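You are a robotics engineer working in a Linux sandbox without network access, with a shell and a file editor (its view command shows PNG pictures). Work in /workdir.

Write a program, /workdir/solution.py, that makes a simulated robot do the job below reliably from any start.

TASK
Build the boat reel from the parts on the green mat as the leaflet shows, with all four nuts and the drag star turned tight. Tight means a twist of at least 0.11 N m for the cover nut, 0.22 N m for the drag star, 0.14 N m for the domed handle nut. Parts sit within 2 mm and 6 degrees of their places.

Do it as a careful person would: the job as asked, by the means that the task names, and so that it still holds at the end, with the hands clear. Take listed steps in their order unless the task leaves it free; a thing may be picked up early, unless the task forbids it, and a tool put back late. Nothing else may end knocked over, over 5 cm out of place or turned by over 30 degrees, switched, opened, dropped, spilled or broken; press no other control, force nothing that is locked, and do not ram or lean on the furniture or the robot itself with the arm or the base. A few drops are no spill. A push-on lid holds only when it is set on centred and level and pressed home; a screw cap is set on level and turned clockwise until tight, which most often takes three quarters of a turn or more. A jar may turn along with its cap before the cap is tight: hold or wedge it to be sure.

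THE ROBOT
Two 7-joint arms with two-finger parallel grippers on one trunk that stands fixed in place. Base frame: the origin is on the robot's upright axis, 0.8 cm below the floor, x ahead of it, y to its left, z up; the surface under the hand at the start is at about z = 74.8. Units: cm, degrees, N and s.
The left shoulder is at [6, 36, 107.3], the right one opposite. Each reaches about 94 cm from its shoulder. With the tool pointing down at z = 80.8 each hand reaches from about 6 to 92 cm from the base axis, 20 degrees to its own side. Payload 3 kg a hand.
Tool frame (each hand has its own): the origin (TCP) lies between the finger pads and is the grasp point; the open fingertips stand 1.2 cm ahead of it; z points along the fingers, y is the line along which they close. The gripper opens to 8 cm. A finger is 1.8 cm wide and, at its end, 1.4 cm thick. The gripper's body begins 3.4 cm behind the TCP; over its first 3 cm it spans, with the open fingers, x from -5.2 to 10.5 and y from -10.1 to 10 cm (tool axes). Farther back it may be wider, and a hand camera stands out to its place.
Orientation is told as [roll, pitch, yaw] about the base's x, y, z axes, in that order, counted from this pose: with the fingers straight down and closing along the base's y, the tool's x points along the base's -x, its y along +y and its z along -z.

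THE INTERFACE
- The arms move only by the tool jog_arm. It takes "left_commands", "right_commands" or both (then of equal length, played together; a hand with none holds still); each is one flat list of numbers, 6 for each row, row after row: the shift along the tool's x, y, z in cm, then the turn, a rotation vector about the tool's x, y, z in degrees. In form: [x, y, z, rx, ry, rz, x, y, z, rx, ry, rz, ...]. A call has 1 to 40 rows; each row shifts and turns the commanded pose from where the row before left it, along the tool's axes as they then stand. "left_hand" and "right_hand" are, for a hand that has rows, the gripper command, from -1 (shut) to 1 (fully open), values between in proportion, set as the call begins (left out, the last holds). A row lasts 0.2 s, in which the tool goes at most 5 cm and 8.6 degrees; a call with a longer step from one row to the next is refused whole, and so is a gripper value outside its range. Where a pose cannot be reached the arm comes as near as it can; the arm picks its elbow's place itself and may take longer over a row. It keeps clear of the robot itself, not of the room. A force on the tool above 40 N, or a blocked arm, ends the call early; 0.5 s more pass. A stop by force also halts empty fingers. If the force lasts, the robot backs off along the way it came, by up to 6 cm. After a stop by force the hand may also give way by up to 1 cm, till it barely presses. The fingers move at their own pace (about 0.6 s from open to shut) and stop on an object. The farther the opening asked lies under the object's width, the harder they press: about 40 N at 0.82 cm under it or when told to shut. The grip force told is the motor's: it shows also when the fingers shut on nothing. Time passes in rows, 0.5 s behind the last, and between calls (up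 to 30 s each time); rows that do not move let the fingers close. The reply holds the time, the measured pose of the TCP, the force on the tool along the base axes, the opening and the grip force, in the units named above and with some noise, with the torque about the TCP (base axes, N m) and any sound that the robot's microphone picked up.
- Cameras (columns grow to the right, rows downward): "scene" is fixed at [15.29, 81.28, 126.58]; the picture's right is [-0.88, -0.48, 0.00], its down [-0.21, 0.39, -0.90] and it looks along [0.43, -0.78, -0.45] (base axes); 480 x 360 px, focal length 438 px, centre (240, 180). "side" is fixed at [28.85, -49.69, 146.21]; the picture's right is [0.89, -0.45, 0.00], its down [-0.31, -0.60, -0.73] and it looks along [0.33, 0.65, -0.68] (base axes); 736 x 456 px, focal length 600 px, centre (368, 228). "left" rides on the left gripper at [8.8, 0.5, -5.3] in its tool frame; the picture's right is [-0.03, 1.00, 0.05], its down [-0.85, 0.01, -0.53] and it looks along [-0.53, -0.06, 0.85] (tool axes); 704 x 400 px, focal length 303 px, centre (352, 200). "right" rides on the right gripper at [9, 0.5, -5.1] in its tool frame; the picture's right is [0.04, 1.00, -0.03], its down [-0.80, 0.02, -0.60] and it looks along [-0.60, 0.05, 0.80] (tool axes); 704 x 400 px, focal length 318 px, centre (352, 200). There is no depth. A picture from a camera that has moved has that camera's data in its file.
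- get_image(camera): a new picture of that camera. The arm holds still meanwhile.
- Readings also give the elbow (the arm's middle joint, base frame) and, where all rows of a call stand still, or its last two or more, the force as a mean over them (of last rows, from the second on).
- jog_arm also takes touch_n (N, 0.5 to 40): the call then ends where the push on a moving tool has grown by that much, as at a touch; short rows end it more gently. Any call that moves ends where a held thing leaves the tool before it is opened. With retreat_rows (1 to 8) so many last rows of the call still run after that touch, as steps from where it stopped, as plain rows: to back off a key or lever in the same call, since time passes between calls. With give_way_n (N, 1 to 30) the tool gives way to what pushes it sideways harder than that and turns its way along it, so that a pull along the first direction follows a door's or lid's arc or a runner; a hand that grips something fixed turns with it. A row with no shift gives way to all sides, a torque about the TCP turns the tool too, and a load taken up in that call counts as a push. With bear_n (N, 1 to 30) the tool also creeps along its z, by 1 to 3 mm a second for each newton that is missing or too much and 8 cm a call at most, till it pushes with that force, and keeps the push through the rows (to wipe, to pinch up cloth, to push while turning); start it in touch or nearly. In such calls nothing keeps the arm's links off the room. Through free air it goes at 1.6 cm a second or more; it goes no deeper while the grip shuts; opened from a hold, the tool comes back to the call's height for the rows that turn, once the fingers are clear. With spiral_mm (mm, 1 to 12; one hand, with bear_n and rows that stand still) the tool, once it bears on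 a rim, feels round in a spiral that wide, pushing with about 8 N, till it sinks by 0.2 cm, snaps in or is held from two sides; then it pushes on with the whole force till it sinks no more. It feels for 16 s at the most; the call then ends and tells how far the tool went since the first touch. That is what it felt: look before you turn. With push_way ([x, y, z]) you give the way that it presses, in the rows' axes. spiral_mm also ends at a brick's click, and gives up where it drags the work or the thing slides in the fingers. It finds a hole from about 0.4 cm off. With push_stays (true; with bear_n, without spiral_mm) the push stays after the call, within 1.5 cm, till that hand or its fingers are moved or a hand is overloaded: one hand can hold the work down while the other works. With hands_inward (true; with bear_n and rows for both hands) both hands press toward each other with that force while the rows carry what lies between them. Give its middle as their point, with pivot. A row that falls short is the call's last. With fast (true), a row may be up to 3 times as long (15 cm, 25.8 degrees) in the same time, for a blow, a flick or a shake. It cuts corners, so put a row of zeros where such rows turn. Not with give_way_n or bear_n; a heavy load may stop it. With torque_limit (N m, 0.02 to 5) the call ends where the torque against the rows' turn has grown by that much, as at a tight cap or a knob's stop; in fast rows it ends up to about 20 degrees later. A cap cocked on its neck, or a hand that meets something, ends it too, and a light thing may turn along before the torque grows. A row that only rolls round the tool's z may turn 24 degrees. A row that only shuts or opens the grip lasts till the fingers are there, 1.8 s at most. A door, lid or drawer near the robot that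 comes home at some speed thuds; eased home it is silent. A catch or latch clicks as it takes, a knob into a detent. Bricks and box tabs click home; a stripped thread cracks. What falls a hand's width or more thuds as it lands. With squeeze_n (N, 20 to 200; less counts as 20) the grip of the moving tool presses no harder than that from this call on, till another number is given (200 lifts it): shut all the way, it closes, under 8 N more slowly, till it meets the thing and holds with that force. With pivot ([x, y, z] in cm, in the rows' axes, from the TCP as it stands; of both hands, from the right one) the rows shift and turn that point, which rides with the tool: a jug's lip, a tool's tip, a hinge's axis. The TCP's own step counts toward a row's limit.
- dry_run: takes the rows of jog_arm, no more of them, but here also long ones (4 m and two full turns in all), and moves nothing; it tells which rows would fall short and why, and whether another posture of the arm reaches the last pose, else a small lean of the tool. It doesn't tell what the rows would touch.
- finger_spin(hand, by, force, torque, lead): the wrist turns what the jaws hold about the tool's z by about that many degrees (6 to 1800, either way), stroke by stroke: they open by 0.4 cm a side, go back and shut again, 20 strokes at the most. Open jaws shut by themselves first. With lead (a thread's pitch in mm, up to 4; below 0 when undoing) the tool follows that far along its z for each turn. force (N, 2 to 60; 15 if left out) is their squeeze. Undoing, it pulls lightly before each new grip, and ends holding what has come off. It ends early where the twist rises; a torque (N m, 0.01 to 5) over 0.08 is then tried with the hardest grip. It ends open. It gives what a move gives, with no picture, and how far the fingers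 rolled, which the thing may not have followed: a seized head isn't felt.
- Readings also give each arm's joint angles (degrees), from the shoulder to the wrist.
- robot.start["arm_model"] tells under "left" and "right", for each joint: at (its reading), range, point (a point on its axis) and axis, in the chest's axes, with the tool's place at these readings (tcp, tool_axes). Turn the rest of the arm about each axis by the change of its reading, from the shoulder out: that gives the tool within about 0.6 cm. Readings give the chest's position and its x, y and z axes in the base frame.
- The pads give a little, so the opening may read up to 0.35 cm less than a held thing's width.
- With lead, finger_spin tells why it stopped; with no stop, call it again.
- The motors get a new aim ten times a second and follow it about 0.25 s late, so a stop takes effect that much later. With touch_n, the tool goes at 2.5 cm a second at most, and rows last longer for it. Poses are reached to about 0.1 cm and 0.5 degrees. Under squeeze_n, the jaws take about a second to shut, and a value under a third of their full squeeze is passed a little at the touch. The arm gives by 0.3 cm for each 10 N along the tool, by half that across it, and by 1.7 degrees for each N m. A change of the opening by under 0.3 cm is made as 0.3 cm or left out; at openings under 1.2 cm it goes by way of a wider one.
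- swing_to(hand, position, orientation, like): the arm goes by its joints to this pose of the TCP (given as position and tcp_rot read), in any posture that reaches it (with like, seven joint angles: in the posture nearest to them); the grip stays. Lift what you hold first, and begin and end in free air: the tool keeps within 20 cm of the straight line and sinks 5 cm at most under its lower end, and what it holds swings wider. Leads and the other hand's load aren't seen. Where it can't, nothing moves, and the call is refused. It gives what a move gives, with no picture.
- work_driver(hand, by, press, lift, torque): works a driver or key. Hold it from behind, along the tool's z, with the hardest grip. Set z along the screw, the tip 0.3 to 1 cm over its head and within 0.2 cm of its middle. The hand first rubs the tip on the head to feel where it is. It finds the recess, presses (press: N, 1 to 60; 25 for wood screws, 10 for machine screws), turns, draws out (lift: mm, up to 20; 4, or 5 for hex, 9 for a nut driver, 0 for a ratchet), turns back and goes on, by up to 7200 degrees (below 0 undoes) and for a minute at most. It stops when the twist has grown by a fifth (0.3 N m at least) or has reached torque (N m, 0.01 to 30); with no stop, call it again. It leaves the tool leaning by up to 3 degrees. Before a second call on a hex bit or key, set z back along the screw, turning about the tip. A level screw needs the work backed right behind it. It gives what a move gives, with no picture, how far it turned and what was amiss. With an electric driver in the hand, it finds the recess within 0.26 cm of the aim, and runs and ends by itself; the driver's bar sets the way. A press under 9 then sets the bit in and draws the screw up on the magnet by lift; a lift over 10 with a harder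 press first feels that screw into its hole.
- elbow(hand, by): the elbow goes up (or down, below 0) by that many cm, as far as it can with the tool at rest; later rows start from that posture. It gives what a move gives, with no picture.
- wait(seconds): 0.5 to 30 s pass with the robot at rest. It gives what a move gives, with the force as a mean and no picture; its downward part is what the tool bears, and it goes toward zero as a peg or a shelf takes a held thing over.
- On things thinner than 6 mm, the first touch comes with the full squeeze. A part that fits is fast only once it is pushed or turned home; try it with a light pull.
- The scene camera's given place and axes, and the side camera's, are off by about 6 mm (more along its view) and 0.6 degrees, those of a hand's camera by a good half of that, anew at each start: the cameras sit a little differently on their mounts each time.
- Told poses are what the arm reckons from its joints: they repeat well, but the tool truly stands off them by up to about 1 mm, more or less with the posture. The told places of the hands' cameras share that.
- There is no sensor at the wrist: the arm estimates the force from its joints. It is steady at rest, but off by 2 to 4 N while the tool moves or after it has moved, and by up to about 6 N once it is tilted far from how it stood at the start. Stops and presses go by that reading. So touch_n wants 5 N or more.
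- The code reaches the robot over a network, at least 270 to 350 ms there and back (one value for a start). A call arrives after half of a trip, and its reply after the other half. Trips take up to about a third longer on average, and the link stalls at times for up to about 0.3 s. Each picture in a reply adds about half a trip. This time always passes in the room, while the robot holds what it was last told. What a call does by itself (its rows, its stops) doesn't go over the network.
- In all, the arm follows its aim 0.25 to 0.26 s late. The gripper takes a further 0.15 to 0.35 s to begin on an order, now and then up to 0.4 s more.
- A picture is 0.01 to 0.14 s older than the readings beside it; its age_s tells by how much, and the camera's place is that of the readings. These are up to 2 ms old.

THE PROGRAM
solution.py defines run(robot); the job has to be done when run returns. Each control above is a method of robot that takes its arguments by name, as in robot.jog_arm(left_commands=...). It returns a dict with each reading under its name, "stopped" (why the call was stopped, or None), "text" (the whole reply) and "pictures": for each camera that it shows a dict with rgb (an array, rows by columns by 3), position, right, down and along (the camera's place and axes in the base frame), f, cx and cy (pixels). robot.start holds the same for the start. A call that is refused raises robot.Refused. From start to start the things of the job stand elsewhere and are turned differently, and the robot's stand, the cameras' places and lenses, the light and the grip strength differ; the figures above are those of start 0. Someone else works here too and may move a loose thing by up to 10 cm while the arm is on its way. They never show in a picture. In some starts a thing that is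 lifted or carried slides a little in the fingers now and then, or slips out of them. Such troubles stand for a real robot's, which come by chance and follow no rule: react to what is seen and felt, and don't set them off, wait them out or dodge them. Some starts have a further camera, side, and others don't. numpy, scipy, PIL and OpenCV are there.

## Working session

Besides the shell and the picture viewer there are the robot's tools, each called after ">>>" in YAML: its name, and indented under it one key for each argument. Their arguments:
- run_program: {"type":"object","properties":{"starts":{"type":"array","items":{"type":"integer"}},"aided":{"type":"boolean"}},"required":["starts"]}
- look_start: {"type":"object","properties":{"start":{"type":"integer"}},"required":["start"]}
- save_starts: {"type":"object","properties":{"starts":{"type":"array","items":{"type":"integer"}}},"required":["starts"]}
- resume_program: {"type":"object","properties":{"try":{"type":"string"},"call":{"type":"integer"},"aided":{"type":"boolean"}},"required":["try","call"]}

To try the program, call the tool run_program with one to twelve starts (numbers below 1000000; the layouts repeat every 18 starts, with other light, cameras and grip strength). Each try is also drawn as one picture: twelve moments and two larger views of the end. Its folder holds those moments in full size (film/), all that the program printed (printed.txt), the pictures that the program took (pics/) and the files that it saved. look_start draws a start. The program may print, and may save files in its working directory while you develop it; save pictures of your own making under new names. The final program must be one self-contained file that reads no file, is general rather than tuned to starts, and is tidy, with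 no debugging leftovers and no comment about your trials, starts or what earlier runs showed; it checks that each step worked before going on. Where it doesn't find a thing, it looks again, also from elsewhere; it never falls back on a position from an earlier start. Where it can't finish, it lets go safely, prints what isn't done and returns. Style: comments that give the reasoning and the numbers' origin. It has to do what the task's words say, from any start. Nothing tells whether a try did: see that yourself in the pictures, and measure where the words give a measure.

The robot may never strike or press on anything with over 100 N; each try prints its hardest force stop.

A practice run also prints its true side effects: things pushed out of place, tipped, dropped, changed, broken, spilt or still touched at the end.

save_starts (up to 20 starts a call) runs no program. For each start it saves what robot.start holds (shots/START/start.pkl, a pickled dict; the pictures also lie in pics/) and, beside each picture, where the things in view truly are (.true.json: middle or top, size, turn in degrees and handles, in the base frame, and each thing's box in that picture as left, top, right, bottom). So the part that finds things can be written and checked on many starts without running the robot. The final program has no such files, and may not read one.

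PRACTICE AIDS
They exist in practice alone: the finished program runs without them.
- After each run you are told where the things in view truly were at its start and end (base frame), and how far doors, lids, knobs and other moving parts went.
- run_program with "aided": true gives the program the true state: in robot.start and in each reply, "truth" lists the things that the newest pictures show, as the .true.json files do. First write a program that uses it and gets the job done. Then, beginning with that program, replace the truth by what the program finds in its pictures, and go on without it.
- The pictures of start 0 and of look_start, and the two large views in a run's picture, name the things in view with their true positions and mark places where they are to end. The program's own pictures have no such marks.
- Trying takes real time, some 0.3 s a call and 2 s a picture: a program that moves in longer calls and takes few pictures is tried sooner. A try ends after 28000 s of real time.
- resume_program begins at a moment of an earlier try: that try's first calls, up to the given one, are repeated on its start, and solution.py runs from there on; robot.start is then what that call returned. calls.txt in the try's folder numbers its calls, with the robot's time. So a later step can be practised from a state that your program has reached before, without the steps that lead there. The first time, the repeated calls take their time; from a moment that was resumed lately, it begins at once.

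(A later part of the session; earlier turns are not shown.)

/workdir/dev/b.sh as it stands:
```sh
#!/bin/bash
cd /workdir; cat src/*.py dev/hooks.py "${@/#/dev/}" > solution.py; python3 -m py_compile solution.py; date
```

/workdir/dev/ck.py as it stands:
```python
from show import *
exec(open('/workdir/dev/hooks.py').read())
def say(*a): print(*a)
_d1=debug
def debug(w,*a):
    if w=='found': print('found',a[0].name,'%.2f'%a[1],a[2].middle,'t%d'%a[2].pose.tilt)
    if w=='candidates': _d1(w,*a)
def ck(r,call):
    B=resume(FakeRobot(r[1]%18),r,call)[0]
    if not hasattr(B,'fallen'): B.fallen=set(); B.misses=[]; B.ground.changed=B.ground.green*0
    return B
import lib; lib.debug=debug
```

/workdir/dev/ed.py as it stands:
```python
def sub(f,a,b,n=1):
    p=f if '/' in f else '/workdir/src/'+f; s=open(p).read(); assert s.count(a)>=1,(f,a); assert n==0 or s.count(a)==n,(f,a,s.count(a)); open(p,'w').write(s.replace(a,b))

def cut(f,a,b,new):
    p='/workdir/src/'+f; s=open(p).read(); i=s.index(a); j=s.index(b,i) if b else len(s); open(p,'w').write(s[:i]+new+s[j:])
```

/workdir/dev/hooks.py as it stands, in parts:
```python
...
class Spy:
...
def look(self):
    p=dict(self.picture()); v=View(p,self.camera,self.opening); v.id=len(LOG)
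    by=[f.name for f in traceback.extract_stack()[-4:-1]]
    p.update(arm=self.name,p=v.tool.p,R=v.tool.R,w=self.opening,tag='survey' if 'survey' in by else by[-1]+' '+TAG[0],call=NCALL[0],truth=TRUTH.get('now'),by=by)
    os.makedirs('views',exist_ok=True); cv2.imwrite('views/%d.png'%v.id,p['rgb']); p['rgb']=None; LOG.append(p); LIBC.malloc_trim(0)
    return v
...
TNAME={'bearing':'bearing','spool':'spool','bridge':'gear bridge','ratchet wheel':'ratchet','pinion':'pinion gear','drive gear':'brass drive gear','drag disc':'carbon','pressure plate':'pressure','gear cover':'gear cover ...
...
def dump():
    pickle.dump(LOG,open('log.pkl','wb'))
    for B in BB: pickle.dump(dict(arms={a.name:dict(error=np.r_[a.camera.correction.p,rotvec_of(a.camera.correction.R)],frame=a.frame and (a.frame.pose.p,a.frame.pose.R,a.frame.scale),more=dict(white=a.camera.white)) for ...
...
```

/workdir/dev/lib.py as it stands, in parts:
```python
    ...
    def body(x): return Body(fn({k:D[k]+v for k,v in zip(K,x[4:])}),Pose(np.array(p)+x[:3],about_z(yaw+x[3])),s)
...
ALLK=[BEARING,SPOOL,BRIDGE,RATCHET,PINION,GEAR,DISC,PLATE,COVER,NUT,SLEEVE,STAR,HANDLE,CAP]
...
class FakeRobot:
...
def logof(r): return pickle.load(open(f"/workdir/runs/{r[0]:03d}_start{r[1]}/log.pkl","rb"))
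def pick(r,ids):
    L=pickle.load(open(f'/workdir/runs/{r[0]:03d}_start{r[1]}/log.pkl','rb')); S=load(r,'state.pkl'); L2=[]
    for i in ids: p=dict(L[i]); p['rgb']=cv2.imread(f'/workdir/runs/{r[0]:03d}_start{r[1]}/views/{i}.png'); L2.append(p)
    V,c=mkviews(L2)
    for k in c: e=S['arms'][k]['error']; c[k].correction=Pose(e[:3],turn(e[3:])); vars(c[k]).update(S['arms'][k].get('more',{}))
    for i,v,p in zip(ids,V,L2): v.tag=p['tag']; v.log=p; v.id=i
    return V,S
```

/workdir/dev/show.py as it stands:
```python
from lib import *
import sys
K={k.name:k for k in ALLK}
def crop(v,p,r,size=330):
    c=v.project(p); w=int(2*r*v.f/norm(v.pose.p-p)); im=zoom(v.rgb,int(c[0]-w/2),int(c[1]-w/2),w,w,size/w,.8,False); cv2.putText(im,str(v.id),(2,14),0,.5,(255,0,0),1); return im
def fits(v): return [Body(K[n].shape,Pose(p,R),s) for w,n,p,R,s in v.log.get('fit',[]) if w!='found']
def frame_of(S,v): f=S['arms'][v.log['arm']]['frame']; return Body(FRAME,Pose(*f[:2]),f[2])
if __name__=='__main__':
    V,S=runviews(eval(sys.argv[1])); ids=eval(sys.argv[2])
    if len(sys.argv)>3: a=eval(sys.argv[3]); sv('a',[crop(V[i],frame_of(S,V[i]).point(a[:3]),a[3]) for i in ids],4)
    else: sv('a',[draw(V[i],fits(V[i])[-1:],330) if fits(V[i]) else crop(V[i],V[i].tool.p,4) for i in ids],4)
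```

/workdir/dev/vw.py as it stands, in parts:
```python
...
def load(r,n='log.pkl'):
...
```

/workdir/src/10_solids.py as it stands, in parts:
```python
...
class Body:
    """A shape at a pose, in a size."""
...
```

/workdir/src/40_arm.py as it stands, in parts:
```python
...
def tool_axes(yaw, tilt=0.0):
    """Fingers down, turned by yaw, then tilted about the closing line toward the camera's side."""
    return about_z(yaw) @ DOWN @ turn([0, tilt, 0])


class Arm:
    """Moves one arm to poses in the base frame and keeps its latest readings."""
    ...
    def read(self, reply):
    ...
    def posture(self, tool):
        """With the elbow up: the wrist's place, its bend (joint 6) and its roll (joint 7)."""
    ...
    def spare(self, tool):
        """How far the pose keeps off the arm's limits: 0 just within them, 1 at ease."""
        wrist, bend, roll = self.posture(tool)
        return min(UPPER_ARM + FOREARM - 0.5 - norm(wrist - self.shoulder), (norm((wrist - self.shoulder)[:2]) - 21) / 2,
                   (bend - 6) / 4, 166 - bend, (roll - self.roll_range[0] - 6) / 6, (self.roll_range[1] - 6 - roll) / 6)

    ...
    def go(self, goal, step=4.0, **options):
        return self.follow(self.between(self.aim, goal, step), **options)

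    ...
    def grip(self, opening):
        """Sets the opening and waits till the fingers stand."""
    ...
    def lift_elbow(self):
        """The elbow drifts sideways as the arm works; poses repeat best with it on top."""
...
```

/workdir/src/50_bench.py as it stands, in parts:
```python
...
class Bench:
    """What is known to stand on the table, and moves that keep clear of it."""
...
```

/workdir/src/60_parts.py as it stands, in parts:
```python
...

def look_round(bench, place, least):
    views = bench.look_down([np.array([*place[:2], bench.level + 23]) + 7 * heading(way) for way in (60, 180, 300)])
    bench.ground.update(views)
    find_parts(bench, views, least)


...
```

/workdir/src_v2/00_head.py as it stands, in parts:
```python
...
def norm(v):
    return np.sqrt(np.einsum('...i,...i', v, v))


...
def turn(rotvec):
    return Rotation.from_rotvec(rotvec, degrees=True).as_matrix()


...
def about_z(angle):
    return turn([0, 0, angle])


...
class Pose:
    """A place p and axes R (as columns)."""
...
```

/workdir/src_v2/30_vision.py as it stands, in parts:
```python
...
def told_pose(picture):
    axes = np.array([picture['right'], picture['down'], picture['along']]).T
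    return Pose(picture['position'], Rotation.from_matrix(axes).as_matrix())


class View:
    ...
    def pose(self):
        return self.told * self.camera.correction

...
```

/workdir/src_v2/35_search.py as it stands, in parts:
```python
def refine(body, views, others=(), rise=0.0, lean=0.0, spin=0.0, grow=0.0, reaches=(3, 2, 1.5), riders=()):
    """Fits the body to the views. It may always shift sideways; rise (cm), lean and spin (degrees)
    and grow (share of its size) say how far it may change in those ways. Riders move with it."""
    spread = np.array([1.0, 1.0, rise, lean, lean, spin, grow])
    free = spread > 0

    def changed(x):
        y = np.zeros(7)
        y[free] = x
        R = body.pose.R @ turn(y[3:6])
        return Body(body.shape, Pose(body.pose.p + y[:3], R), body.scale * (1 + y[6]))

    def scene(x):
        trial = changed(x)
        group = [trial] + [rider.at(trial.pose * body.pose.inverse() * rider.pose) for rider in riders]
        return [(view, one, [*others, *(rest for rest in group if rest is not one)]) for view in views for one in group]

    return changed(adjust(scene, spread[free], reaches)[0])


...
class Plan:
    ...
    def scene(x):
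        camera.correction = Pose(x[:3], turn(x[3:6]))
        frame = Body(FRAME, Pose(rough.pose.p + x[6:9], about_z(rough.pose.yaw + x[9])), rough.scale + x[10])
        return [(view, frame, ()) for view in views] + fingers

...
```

View /workdir/v/a.png

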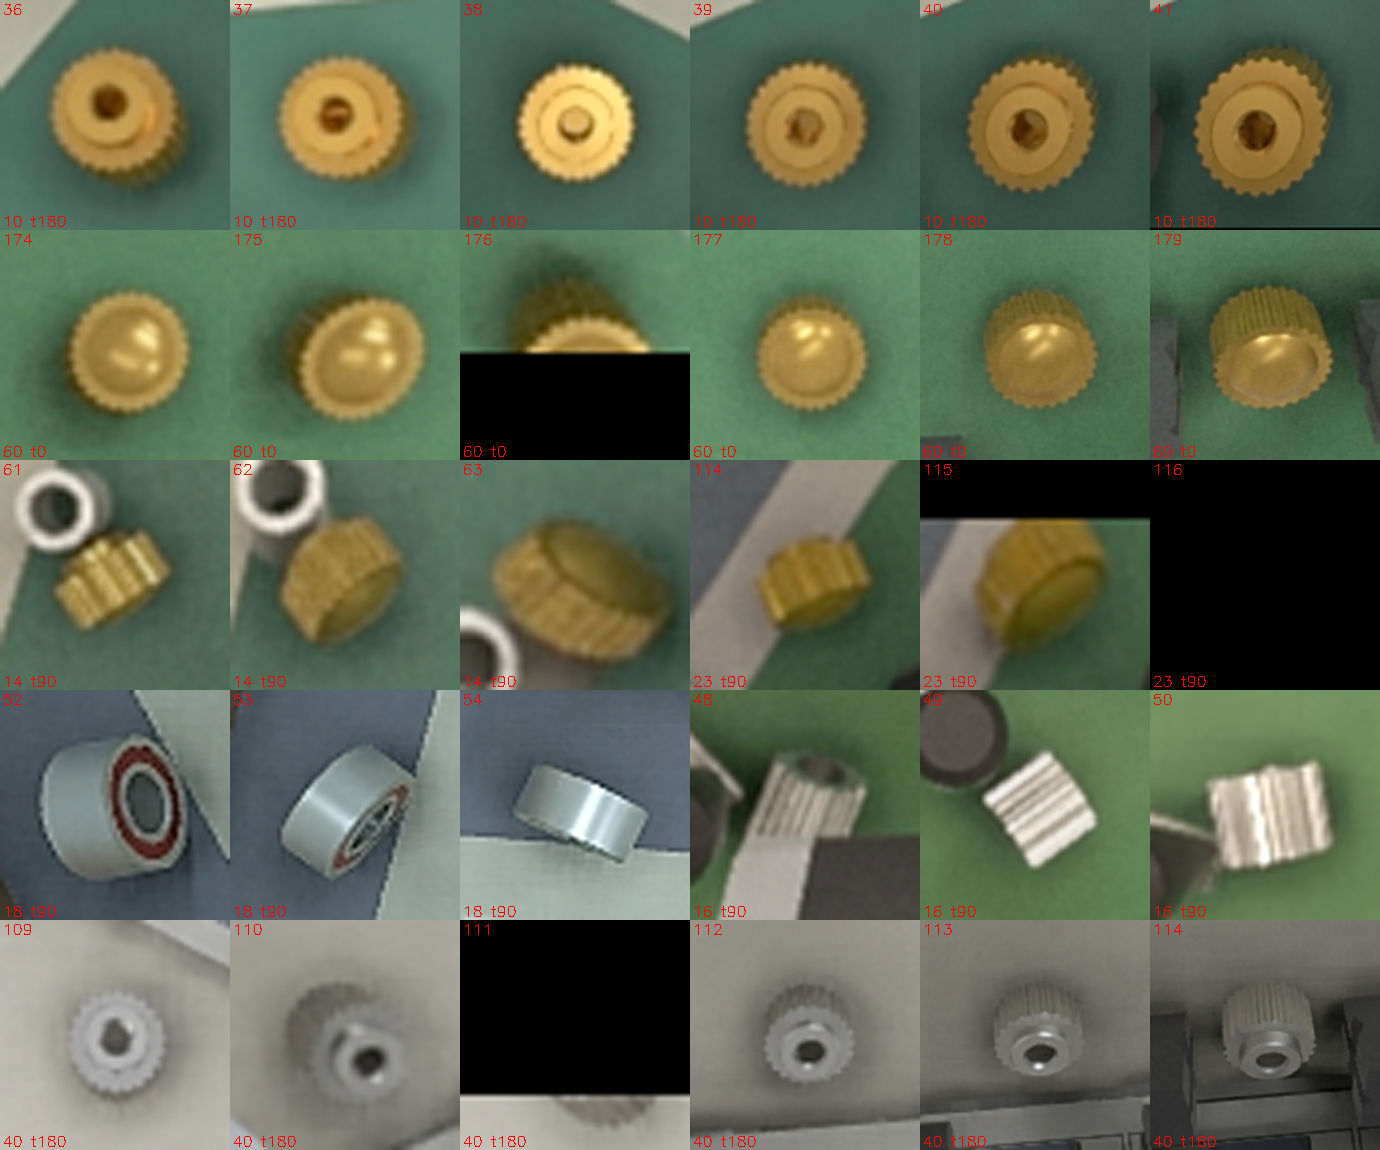

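```bash
cd /workdir/dev; cat > x.py <<'EOF'
from ck import *
B=Bench(FakeRobot(0))
for x,z in ((45,100),(50,105),(55,105)):
  for a in B.arms:
    o=[]
    for roll in range(0,360,30):
        R=tool_axes(90*a.side,90)@about_z(roll); P=Pose((x,0,z),R); w,b,r=a.posture(P); o.append('%d:%.1f/%d/%d'%(roll,a.spare(P),b,r))
    print(x,z,a.name,R[:,2].round(),a.roll_range,*o)
EOF
python3 x.py; cat > e14.py <<'EOF'
def run(robot):
    VERBOSE[0]=True
    robot=Spy(robot); A=[Arm(robot,'left'),Arm(robot,'right')]
    for a,roll in zip(A,(45,45)):
        a.go(Pose((45,45*a.side,108),tool_axes(0)),rest=1)
    for a,roll in zip(A,(45,45)):
        a.go(Pose((50,8*a.side,105),tool_axes(90*a.side,90)@about_z(roll)),rest=1); a.lift_elbow(); a.grip(3); print(a.joints,a.posture(a.pose)[1:])
    A[0].go(Pose((50,0,105),A[0].aim.R),1,rest=1)
    for y in (6,4,3,2,1.5,1):
        A[1].go(Pose((50,-y,105),A[1].aim.R),.5,rest=1,touch_n=6)
    A[1].look(); A[0].look(); robot.get_image(camera='scene')
EOF
./b.sh e14.py
```

```text
45 100 left [-0. -1. -0.] [-209.0, 119.0] 0:-21.2/-78/26 30:-21.2/-78/-3 60:-21.2/-78/-33 90:-21.2/-78/-63 120:-21.2/-78/-93 150:-21.2/-78/-123 180:-21.2/-78/-153 210:-21.2/-78/-183 240:-21.2/-78/-213 270:-21.2/-78/116 300:-21.2/-78/86 330:-21.2/-78/56
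45 100 right [-0.  1. -0.] [-209.0, 119.0] 0:-21.2/-78/26 30:-21.2/-78/56 60:-21.2/-78/86 90:-21.2/-78/116 120:-21.2/-78/-213 150:-21.2/-78/-183 180:-21.2/-78/-153 210:-21.2/-78/-123 240:-21.2/-78/-93 270:-21.2/-78/-63 300:-21.2/-78/-33 330:-21.2/-78/-3
50 105 left [-0. -1. -0.] [-209.0, 119.0] 0:-20.8/-77/35 30:-20.8/-77/5 60:-20.8/-77/-24 90:-20.8/-77/-54 120:-20.8/-77/-84 150:-20.8/-77/-114 180:-20.8/-77/-144 210:-20.8/-77/-174 240:-20.8/-77/-204 270:-20.8/-77/125 300:-20.8/-77/95 330:-20.8/-77/65
50 105 right [-0.  1. -0.] [-209.0, 119.0] 0:-20.8/-77/35 30:-20.8/-77/65 60:-20.8/-77/95 90:-20.8/-77/125 120:-20.8/-77/-204 150:-20.8/-77/-174 180:-20.8/-77/-144 210:-20.8/-77/-114 240:-20.8/-77/-84 270:-20.8/-77/-54 300:-20.8/-77/-24 330:-20.8/-77/5
55 105 left [-0. -1. -0.] [-209.0, 119.0] 0:-20.9/-77/38 30:-20.9/-77/8 60:-20.9/-77/-21 90:-20.9/-77/-51 120:-20.9/-77/-81 150:-20.9/-77/-111 180:-20.9/-77/-141 210:-20.9/-77/-171 240:-20.9/-77/-201 270:-20.9/-77/128 300:-20.9/-77/98 330:-20.9/-77/68
55 105 right [-0.  1. -0.] [-209.0, 119.0] 0:-20.9/-77/38 30:-20.9/-77/68 60:-20.9/-77/98 90:-20.9/-77/128 120:-20.9/-77/-201 150:-20.9/-77/-171 180:-20.9/-77/-141 210:-20.9/-77/-111 240:-20.9/-77/-81 270:-20.9/-77/-51 300:-20.9/-77/-21 330:-20.9/-77/8
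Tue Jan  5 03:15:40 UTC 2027
```

>>> run_program:
  starts: [4]
  aided: true

```text
start 4: the program ran to its end; ended at 34 s after 16 calls; force stops 0; side effects: none; picture: runs/029_start4/film.png
truly, at the start (base frame, cm): red sealed bearing middle [75.6, 18.2, 73.6], turned -35.0 degrees; boat reel spool middle [74.3, 7.8, 76.8], turned -77.0 degrees; gear bridge middle [39.7, 40.1, 76.6], turned 67.0 degrees; pinion gear middle [53.2, 6.9, 73.9], turned -139.0 degrees; dark ratchet wheel middle [77.5, -0.3, 75.2], turned -79.0 degrees; brass drive gear middle [44.8, 25.2, 73.6], turned -78.0 degrees; carbon drag disc middle [70.3, -2.0, 75.1], turned 113.0 degrees; pressure plate middle [44.2, 17.1, 73.6], turned -40.0 degrees; gear cover middle [56.1, 40.5, 74.9], turned 93.0 degrees; white spacer sleeve middle [52.2, 24.9, 73.9], turned 104.0 degrees; twin grip handle middle [47.1, 3.4, 74.6], turned 2.0 degrees; cover nut middle [60.9, 7.4, 73.7], turned 147.0 degrees; cover nut middle [73.5, 24.9, 73.7], turned -91.0 degrees; cover nut middle [59.3, 29.0, 73.7], turned -78.0 degrees; drag star middle [52.2, 14.3, 73.6], turned -93.0 degrees; domed handle nut middle [55.5, -4.7, 73.8], turned 80.0 degrees
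truly, at the end (base frame, cm): red sealed bearing middle [75.6, 18.2, 73.6], turned -35.0 degrees; boat reel spool middle [74.3, 7.8, 76.8], turned -77.0 degrees; gear bridge middle [39.7, 40.1, 76.6], turned 67.0 degrees; pinion gear middle [53.2, 6.9, 73.9], turned -139.0 degrees; dark ratchet wheel middle [77.5, -0.3, 75.2], turned -79.0 degrees; brass drive gear middle [44.8, 25.2, 73.6], turned -78.0 degrees; carbon drag disc middle [70.3, -2.0, 75.1], turned 113.0 degrees; pressure plate middle [44.2, 17.1, 73.6], turned -40.0 degrees; gear cover middle [56.1, 40.5, 74.9], turned 93.0 degrees; white spacer sleeve middle [52.2, 24.9, 73.9], turned 104.0 degrees; twin grip handle middle [47.1, 3.4, 74.6], turned 2.0 degrees; cover nut middle [60.9, 7.4, 73.7], turned 147.0 degrees; cover nut middle [73.5, 24.9, 73.7], turned -91.0 degrees; cover nut middle [59.3, 29.0, 73.7], turned -78.0 degrees; drag star middle [52.2, 14.3, 73.6], turned -93.0 degrees; domed handle nut middle [55.5, -4.7, 73.8], turned 80.0 degrees
  [1]  l  [44.94, 44.99, 107.96] [-0.1, -0.1, -0.1] F [0.3, -0.5, -0.7] T [-0.02, -0.05, 0.04] w 7.99 0.0 
  [2]  r  [45.05, -45.03, 107.97] [0.1, -0.1, 0.0] F [0.3, -1.0, 0.0] T [0.09, -0.12, -0.02] w 7.99 0.0 
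  [3]  l  [49.94, 8.03, 104.99] [-90.0, 45.3, -0.1] F [3.7, 0.2, -0.4] T [-0.3, 0.39, -0.38] w 7.99 0.1 
  [4]  l {'left_hand': -0.25} [49.95, 8.03, 104.98] [-89.9, 45.3, 0.0] F [3.8, 0.1, -0.6] T [-0.32, 0.38, -0.38] w 2.97 0.1 
[ 20.9   3.8 -10.4 140.2  98.8  84.4  -9. ] (np.float64(-83.7195671163273), np.float64(-9.009412551286175))
  [5]  r  [49.98, -7.97, 105.02] [-90.1, 45.0, -179.8] F [1.9, -2.4, -1.0] T [-0.06, 0.08, 0.3] w 7.99 0.0 
  [6]  r {'right_hand': -0.25} [49.98, -7.99, 105.01] [-90.1, 45.0, -179.8] F [1.9, -2.2, -1.2] T [-0.06, 0.09, 0.3] w 3.0 0.1 
[ 31.    4.  -20.6 140.1  99.1  85.2  80.8] (np.float64(-83.97683053251448), np.float64(80.71551807730032))
  [7]  l  [49.95, -0.01, 105.0] [-89.9, 45.3, 0.0] F [2.8, 0.5, -2.0] T [-0.48, 0.29, -0.27] w 2.97 0.0 
  [8]  r {'touch_n': 6} [49.97, -6.0, 105.05] [-90.1, 45.0, -179.8] F [1.6, -3.0, -0.6] T [-0.2, -0.01, 0.2] w 3.0 0.1 
  [9]  r {'touch_n': 6} [50.07, -3.96, 105.01] [-90.1, 45.0, -179.8] F [0.9, -3.1, 0.1] T [-0.09, -0.03, 0.16] w 3.0 0.0 
  [10]  r {'touch_n': 6} [50.06, -2.99, 105.03] [-90.1, 45.0, -179.8] F [1.7, -3.7, 0.0] T [-0.24, 0.09, 0.25] w 3.0 0.0 
  [11]  r {'touch_n': 6} [50.01, -2.02, 105.06] [-90.1, 45.0, -179.8] F [0.9, -3.1, -0.3] T [-0.09, 0.01, 0.19] w 3.0 0.1 
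  [12]  r {'touch_n': 6} [50.01, -1.44, 105.03] [-90.1, 45.0, -179.8] F [1.5, -3.5, -0.9] T [-0.15, 0.0, 0.32] w 3.0 0.0 
  [13]  r {'touch_n': 6} [50.07, -1.0, 105.03] [-90.1, 45.0, -179.8] F [1.0, -2.9, 0.1] T [-0.16, 0.05, 0.23] w 3.0 0.0
```

```bash
cd /workdir; cp -r src src_v3; cd dev; cat > y.py <<'EOF'
from ed import *
cut('35_search.py','def refine(','    def scene(x):','''def refine(body, views, others=(), rise=0.0, lean=0.0, spin=0.0, swivel=0.0, grow=0.0, reaches=(3, 2, 1.5), riders=()):
    """Fits the body to the views. It may always shift sideways; rise (cm), lean, spin about its axis and swivel about
    the vertical (degrees) and grow (share of its size) say how far it may change in those ways. Riders move with it."""
    spread = np.array([1.0, 1.0, rise, lean, lean, spin, swivel, grow])
    free = spread > 0

    def changed(x):
        y = np.zeros(8)
        y[free] = x
        R = about_z(y[6]) @ body.pose.R @ turn(y[3:6])
        return Body(body.shape, Pose(body.pose.p + y[:3], R), body.scale * (1 + y[7]))

''') if 'def refine(' in open('/workdir/src/35_search.py').read() else cut('30_vision.py','def refine(','    def scene(x):','''def refine(body, views, others=(), rise=0.0, lean=0.0, spin=0.0, swivel=0.0, grow=0.0, reaches=(3, 2, 1.5), riders=()):
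    """Fits the body to the views. It may always shift sideways; rise (cm), lean, spin about its axis and swivel about
    the vertical (degrees) and grow (share of its size) say how far it may change in those ways. Riders move with it."""
    spread = np.array([1.0, 1.0, rise, lean, lean, spin, swivel, grow])
    free = spread > 0

    def changed(x):
        y = np.zeros(8)
        y[free] = x
        R = about_z(y[6]) @ body.pose.R @ turn(y[3:6])
        return Body(body.shape, Pose(body.pose.p + y[:3], R), body.scale * (1 + y[7]))

''')
EOF
python3 y.py; cat > fal.py <<'EOF'
# list look_round view triples that show a part which fell, with truth
from show import *
import os,re
def cases(runs):
    out=[]
    for d in sorted(sum((glob.glob('/workdir/runs/%03d_start*'%r) for r in runs),[])):
        r=tuple(map(int,re.findall(r'(\d+)_start(\d+)',d)[0])); L=logof(r); T0=L[0]['truth']; seen=set()
        i=0
        while i<len(L)-2:
            if 'look_round' in L[i]['by'] and 'look_round' in L[i+2]['by']:
                c=np.mean([L[j]['position'] for j in (i,i+1,i+2)],0)
                for t in L[i+2]['truth']:
                    k=[k for k in ALLK if TNAME[k.name] in t['name']]
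                    if k and norm((c-t['centre'])[:2])<11 and all(norm(np.subtract(t['centre'],u['centre']))>.5 for u in T0):
                        key=(k[0].name,*np.round(t['centre'][:2]))
                        if key not in seen and 50<t['centre'][2]<min(u['centre'][2] for u in T0)+3.6: seen.add(key); out.append((r,[i,i+1,i+2],k[0].name,t['centre'],t['tilt']))
                i+=3
            else: i+=1
    return out
if __name__=='__main__':
    C=cases(eval(sys.argv[1])); pickle.dump(C,open('/tmp/fal.pkl','wb')); print(len(C),[(c[0][1],c[1][0],c[2],int(c[4])) for c in C])
EOF
python3 fal.py "[26,27,28]"
```

```text
62 [(60, 111, 'gear cover', 0), (62, 82, 'drag disc', 0), (63, 22, 'handle', 0), (63, 138, 'drag star', 0), (66, 82, 'cover nut', 0), (66, 144, 'spacer sleeve', 0), (70, 59, 'pinion', 0), (10, 24, 'bridge', 0), (10, 36, 'handle nut', 180), (10, 42, 'handle nut', 180), (10, 49, 'handle nut', 0), (10, 56, 'cover nut', 40), (10, 64, 'cover nut', 90), (10, 112, 'spacer sleeve', 90), (14, 24, 'pressure plate', 0), (14, 31, 'ratchet wheel', 0), (14, 43, 'spacer sleeve', 180), (14, 50, 'handle nut', 90), (14, 87, 'ratchet wheel', 0), (16, 24, 'spool', 142), (16, 36, 'ratchet wheel', 0), (16, 48, 'pinion', 90), (16, 86, 'spacer sleeve', 180), (18, 24, 'pressure plate', 0), (18, 31, 'drag star', 180), (18, 38, 'spacer sleeve', 180), (18, 45, 'handle nut', 0), (18, 52, 'bearing', 90), (2, 24, 'ratchet wheel', 0), (2, 36, 'bearing', 0), (2, 43, 'spacer sleeve', 90), (2, 51, 'spacer sleeve', 180), (2, 58, 'cover nut', 46), (23, 24, 'pressure plate', 0), (23, 92, 'handle', 0), (23, 92, 'handle nut', 90), (23, 100, 'handle', 85), (25, 40, 'ratchet wheel', 180), (25, 63, 'ratchet wheel', 180), (3, 24, 'drag disc', 0), (3, 36, 'drag disc', 0), (3, 36, 'handle nut',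 0), (3, 43, 'pinion', 180), (4, 24, 'spool', 17), (4, 36, 'cover nut', 180), (4, 43, 'cover nut', 0), (4, 50, 'bearing', 0), (4, 57, 'pinion', 180), (47, 24, 'spool', 0), (47, 36, 'drag star', 34), (47, 47, 'pinion', 0), (47, 47, 'drag star', 0), (47, 66, 'cover nut', 90), (47, 126, 'spacer sleeve', 180), (55, 24, 'pressure plate', 180), (55, 36, 'pressure plate', 180), (71, 24, 'ratchet wheel', 0), (71, 36, 'pinion', 90), (71, 36, 'ratchet wheel', 0), (71, 94, 'handle nut', 0), (71, 106, 'spacer sleeve', 0), (71, 106, 'handle nut', 0)]
```

```bash
cd /workdir/dev; cat > x.py <<'EOF'
from show import *
C=pickle.load(open('/tmp/fal.pkl','rb')); ims=[]
for r,ids,n,c,t in C:
    if (r[1],ids[0]) in [(18,31),(25,40),(55,24),(16,24),(23,100),(47,36),(10,56),(4,36)] and t>10:
        V,S=pick(r,ids)
        for v in V: ims.append(crop(v,np.array(c),K[n].radius+1.3,230))
sv('a',ims,6)
EOF
python3 x.py
```

```text
(no output)
```

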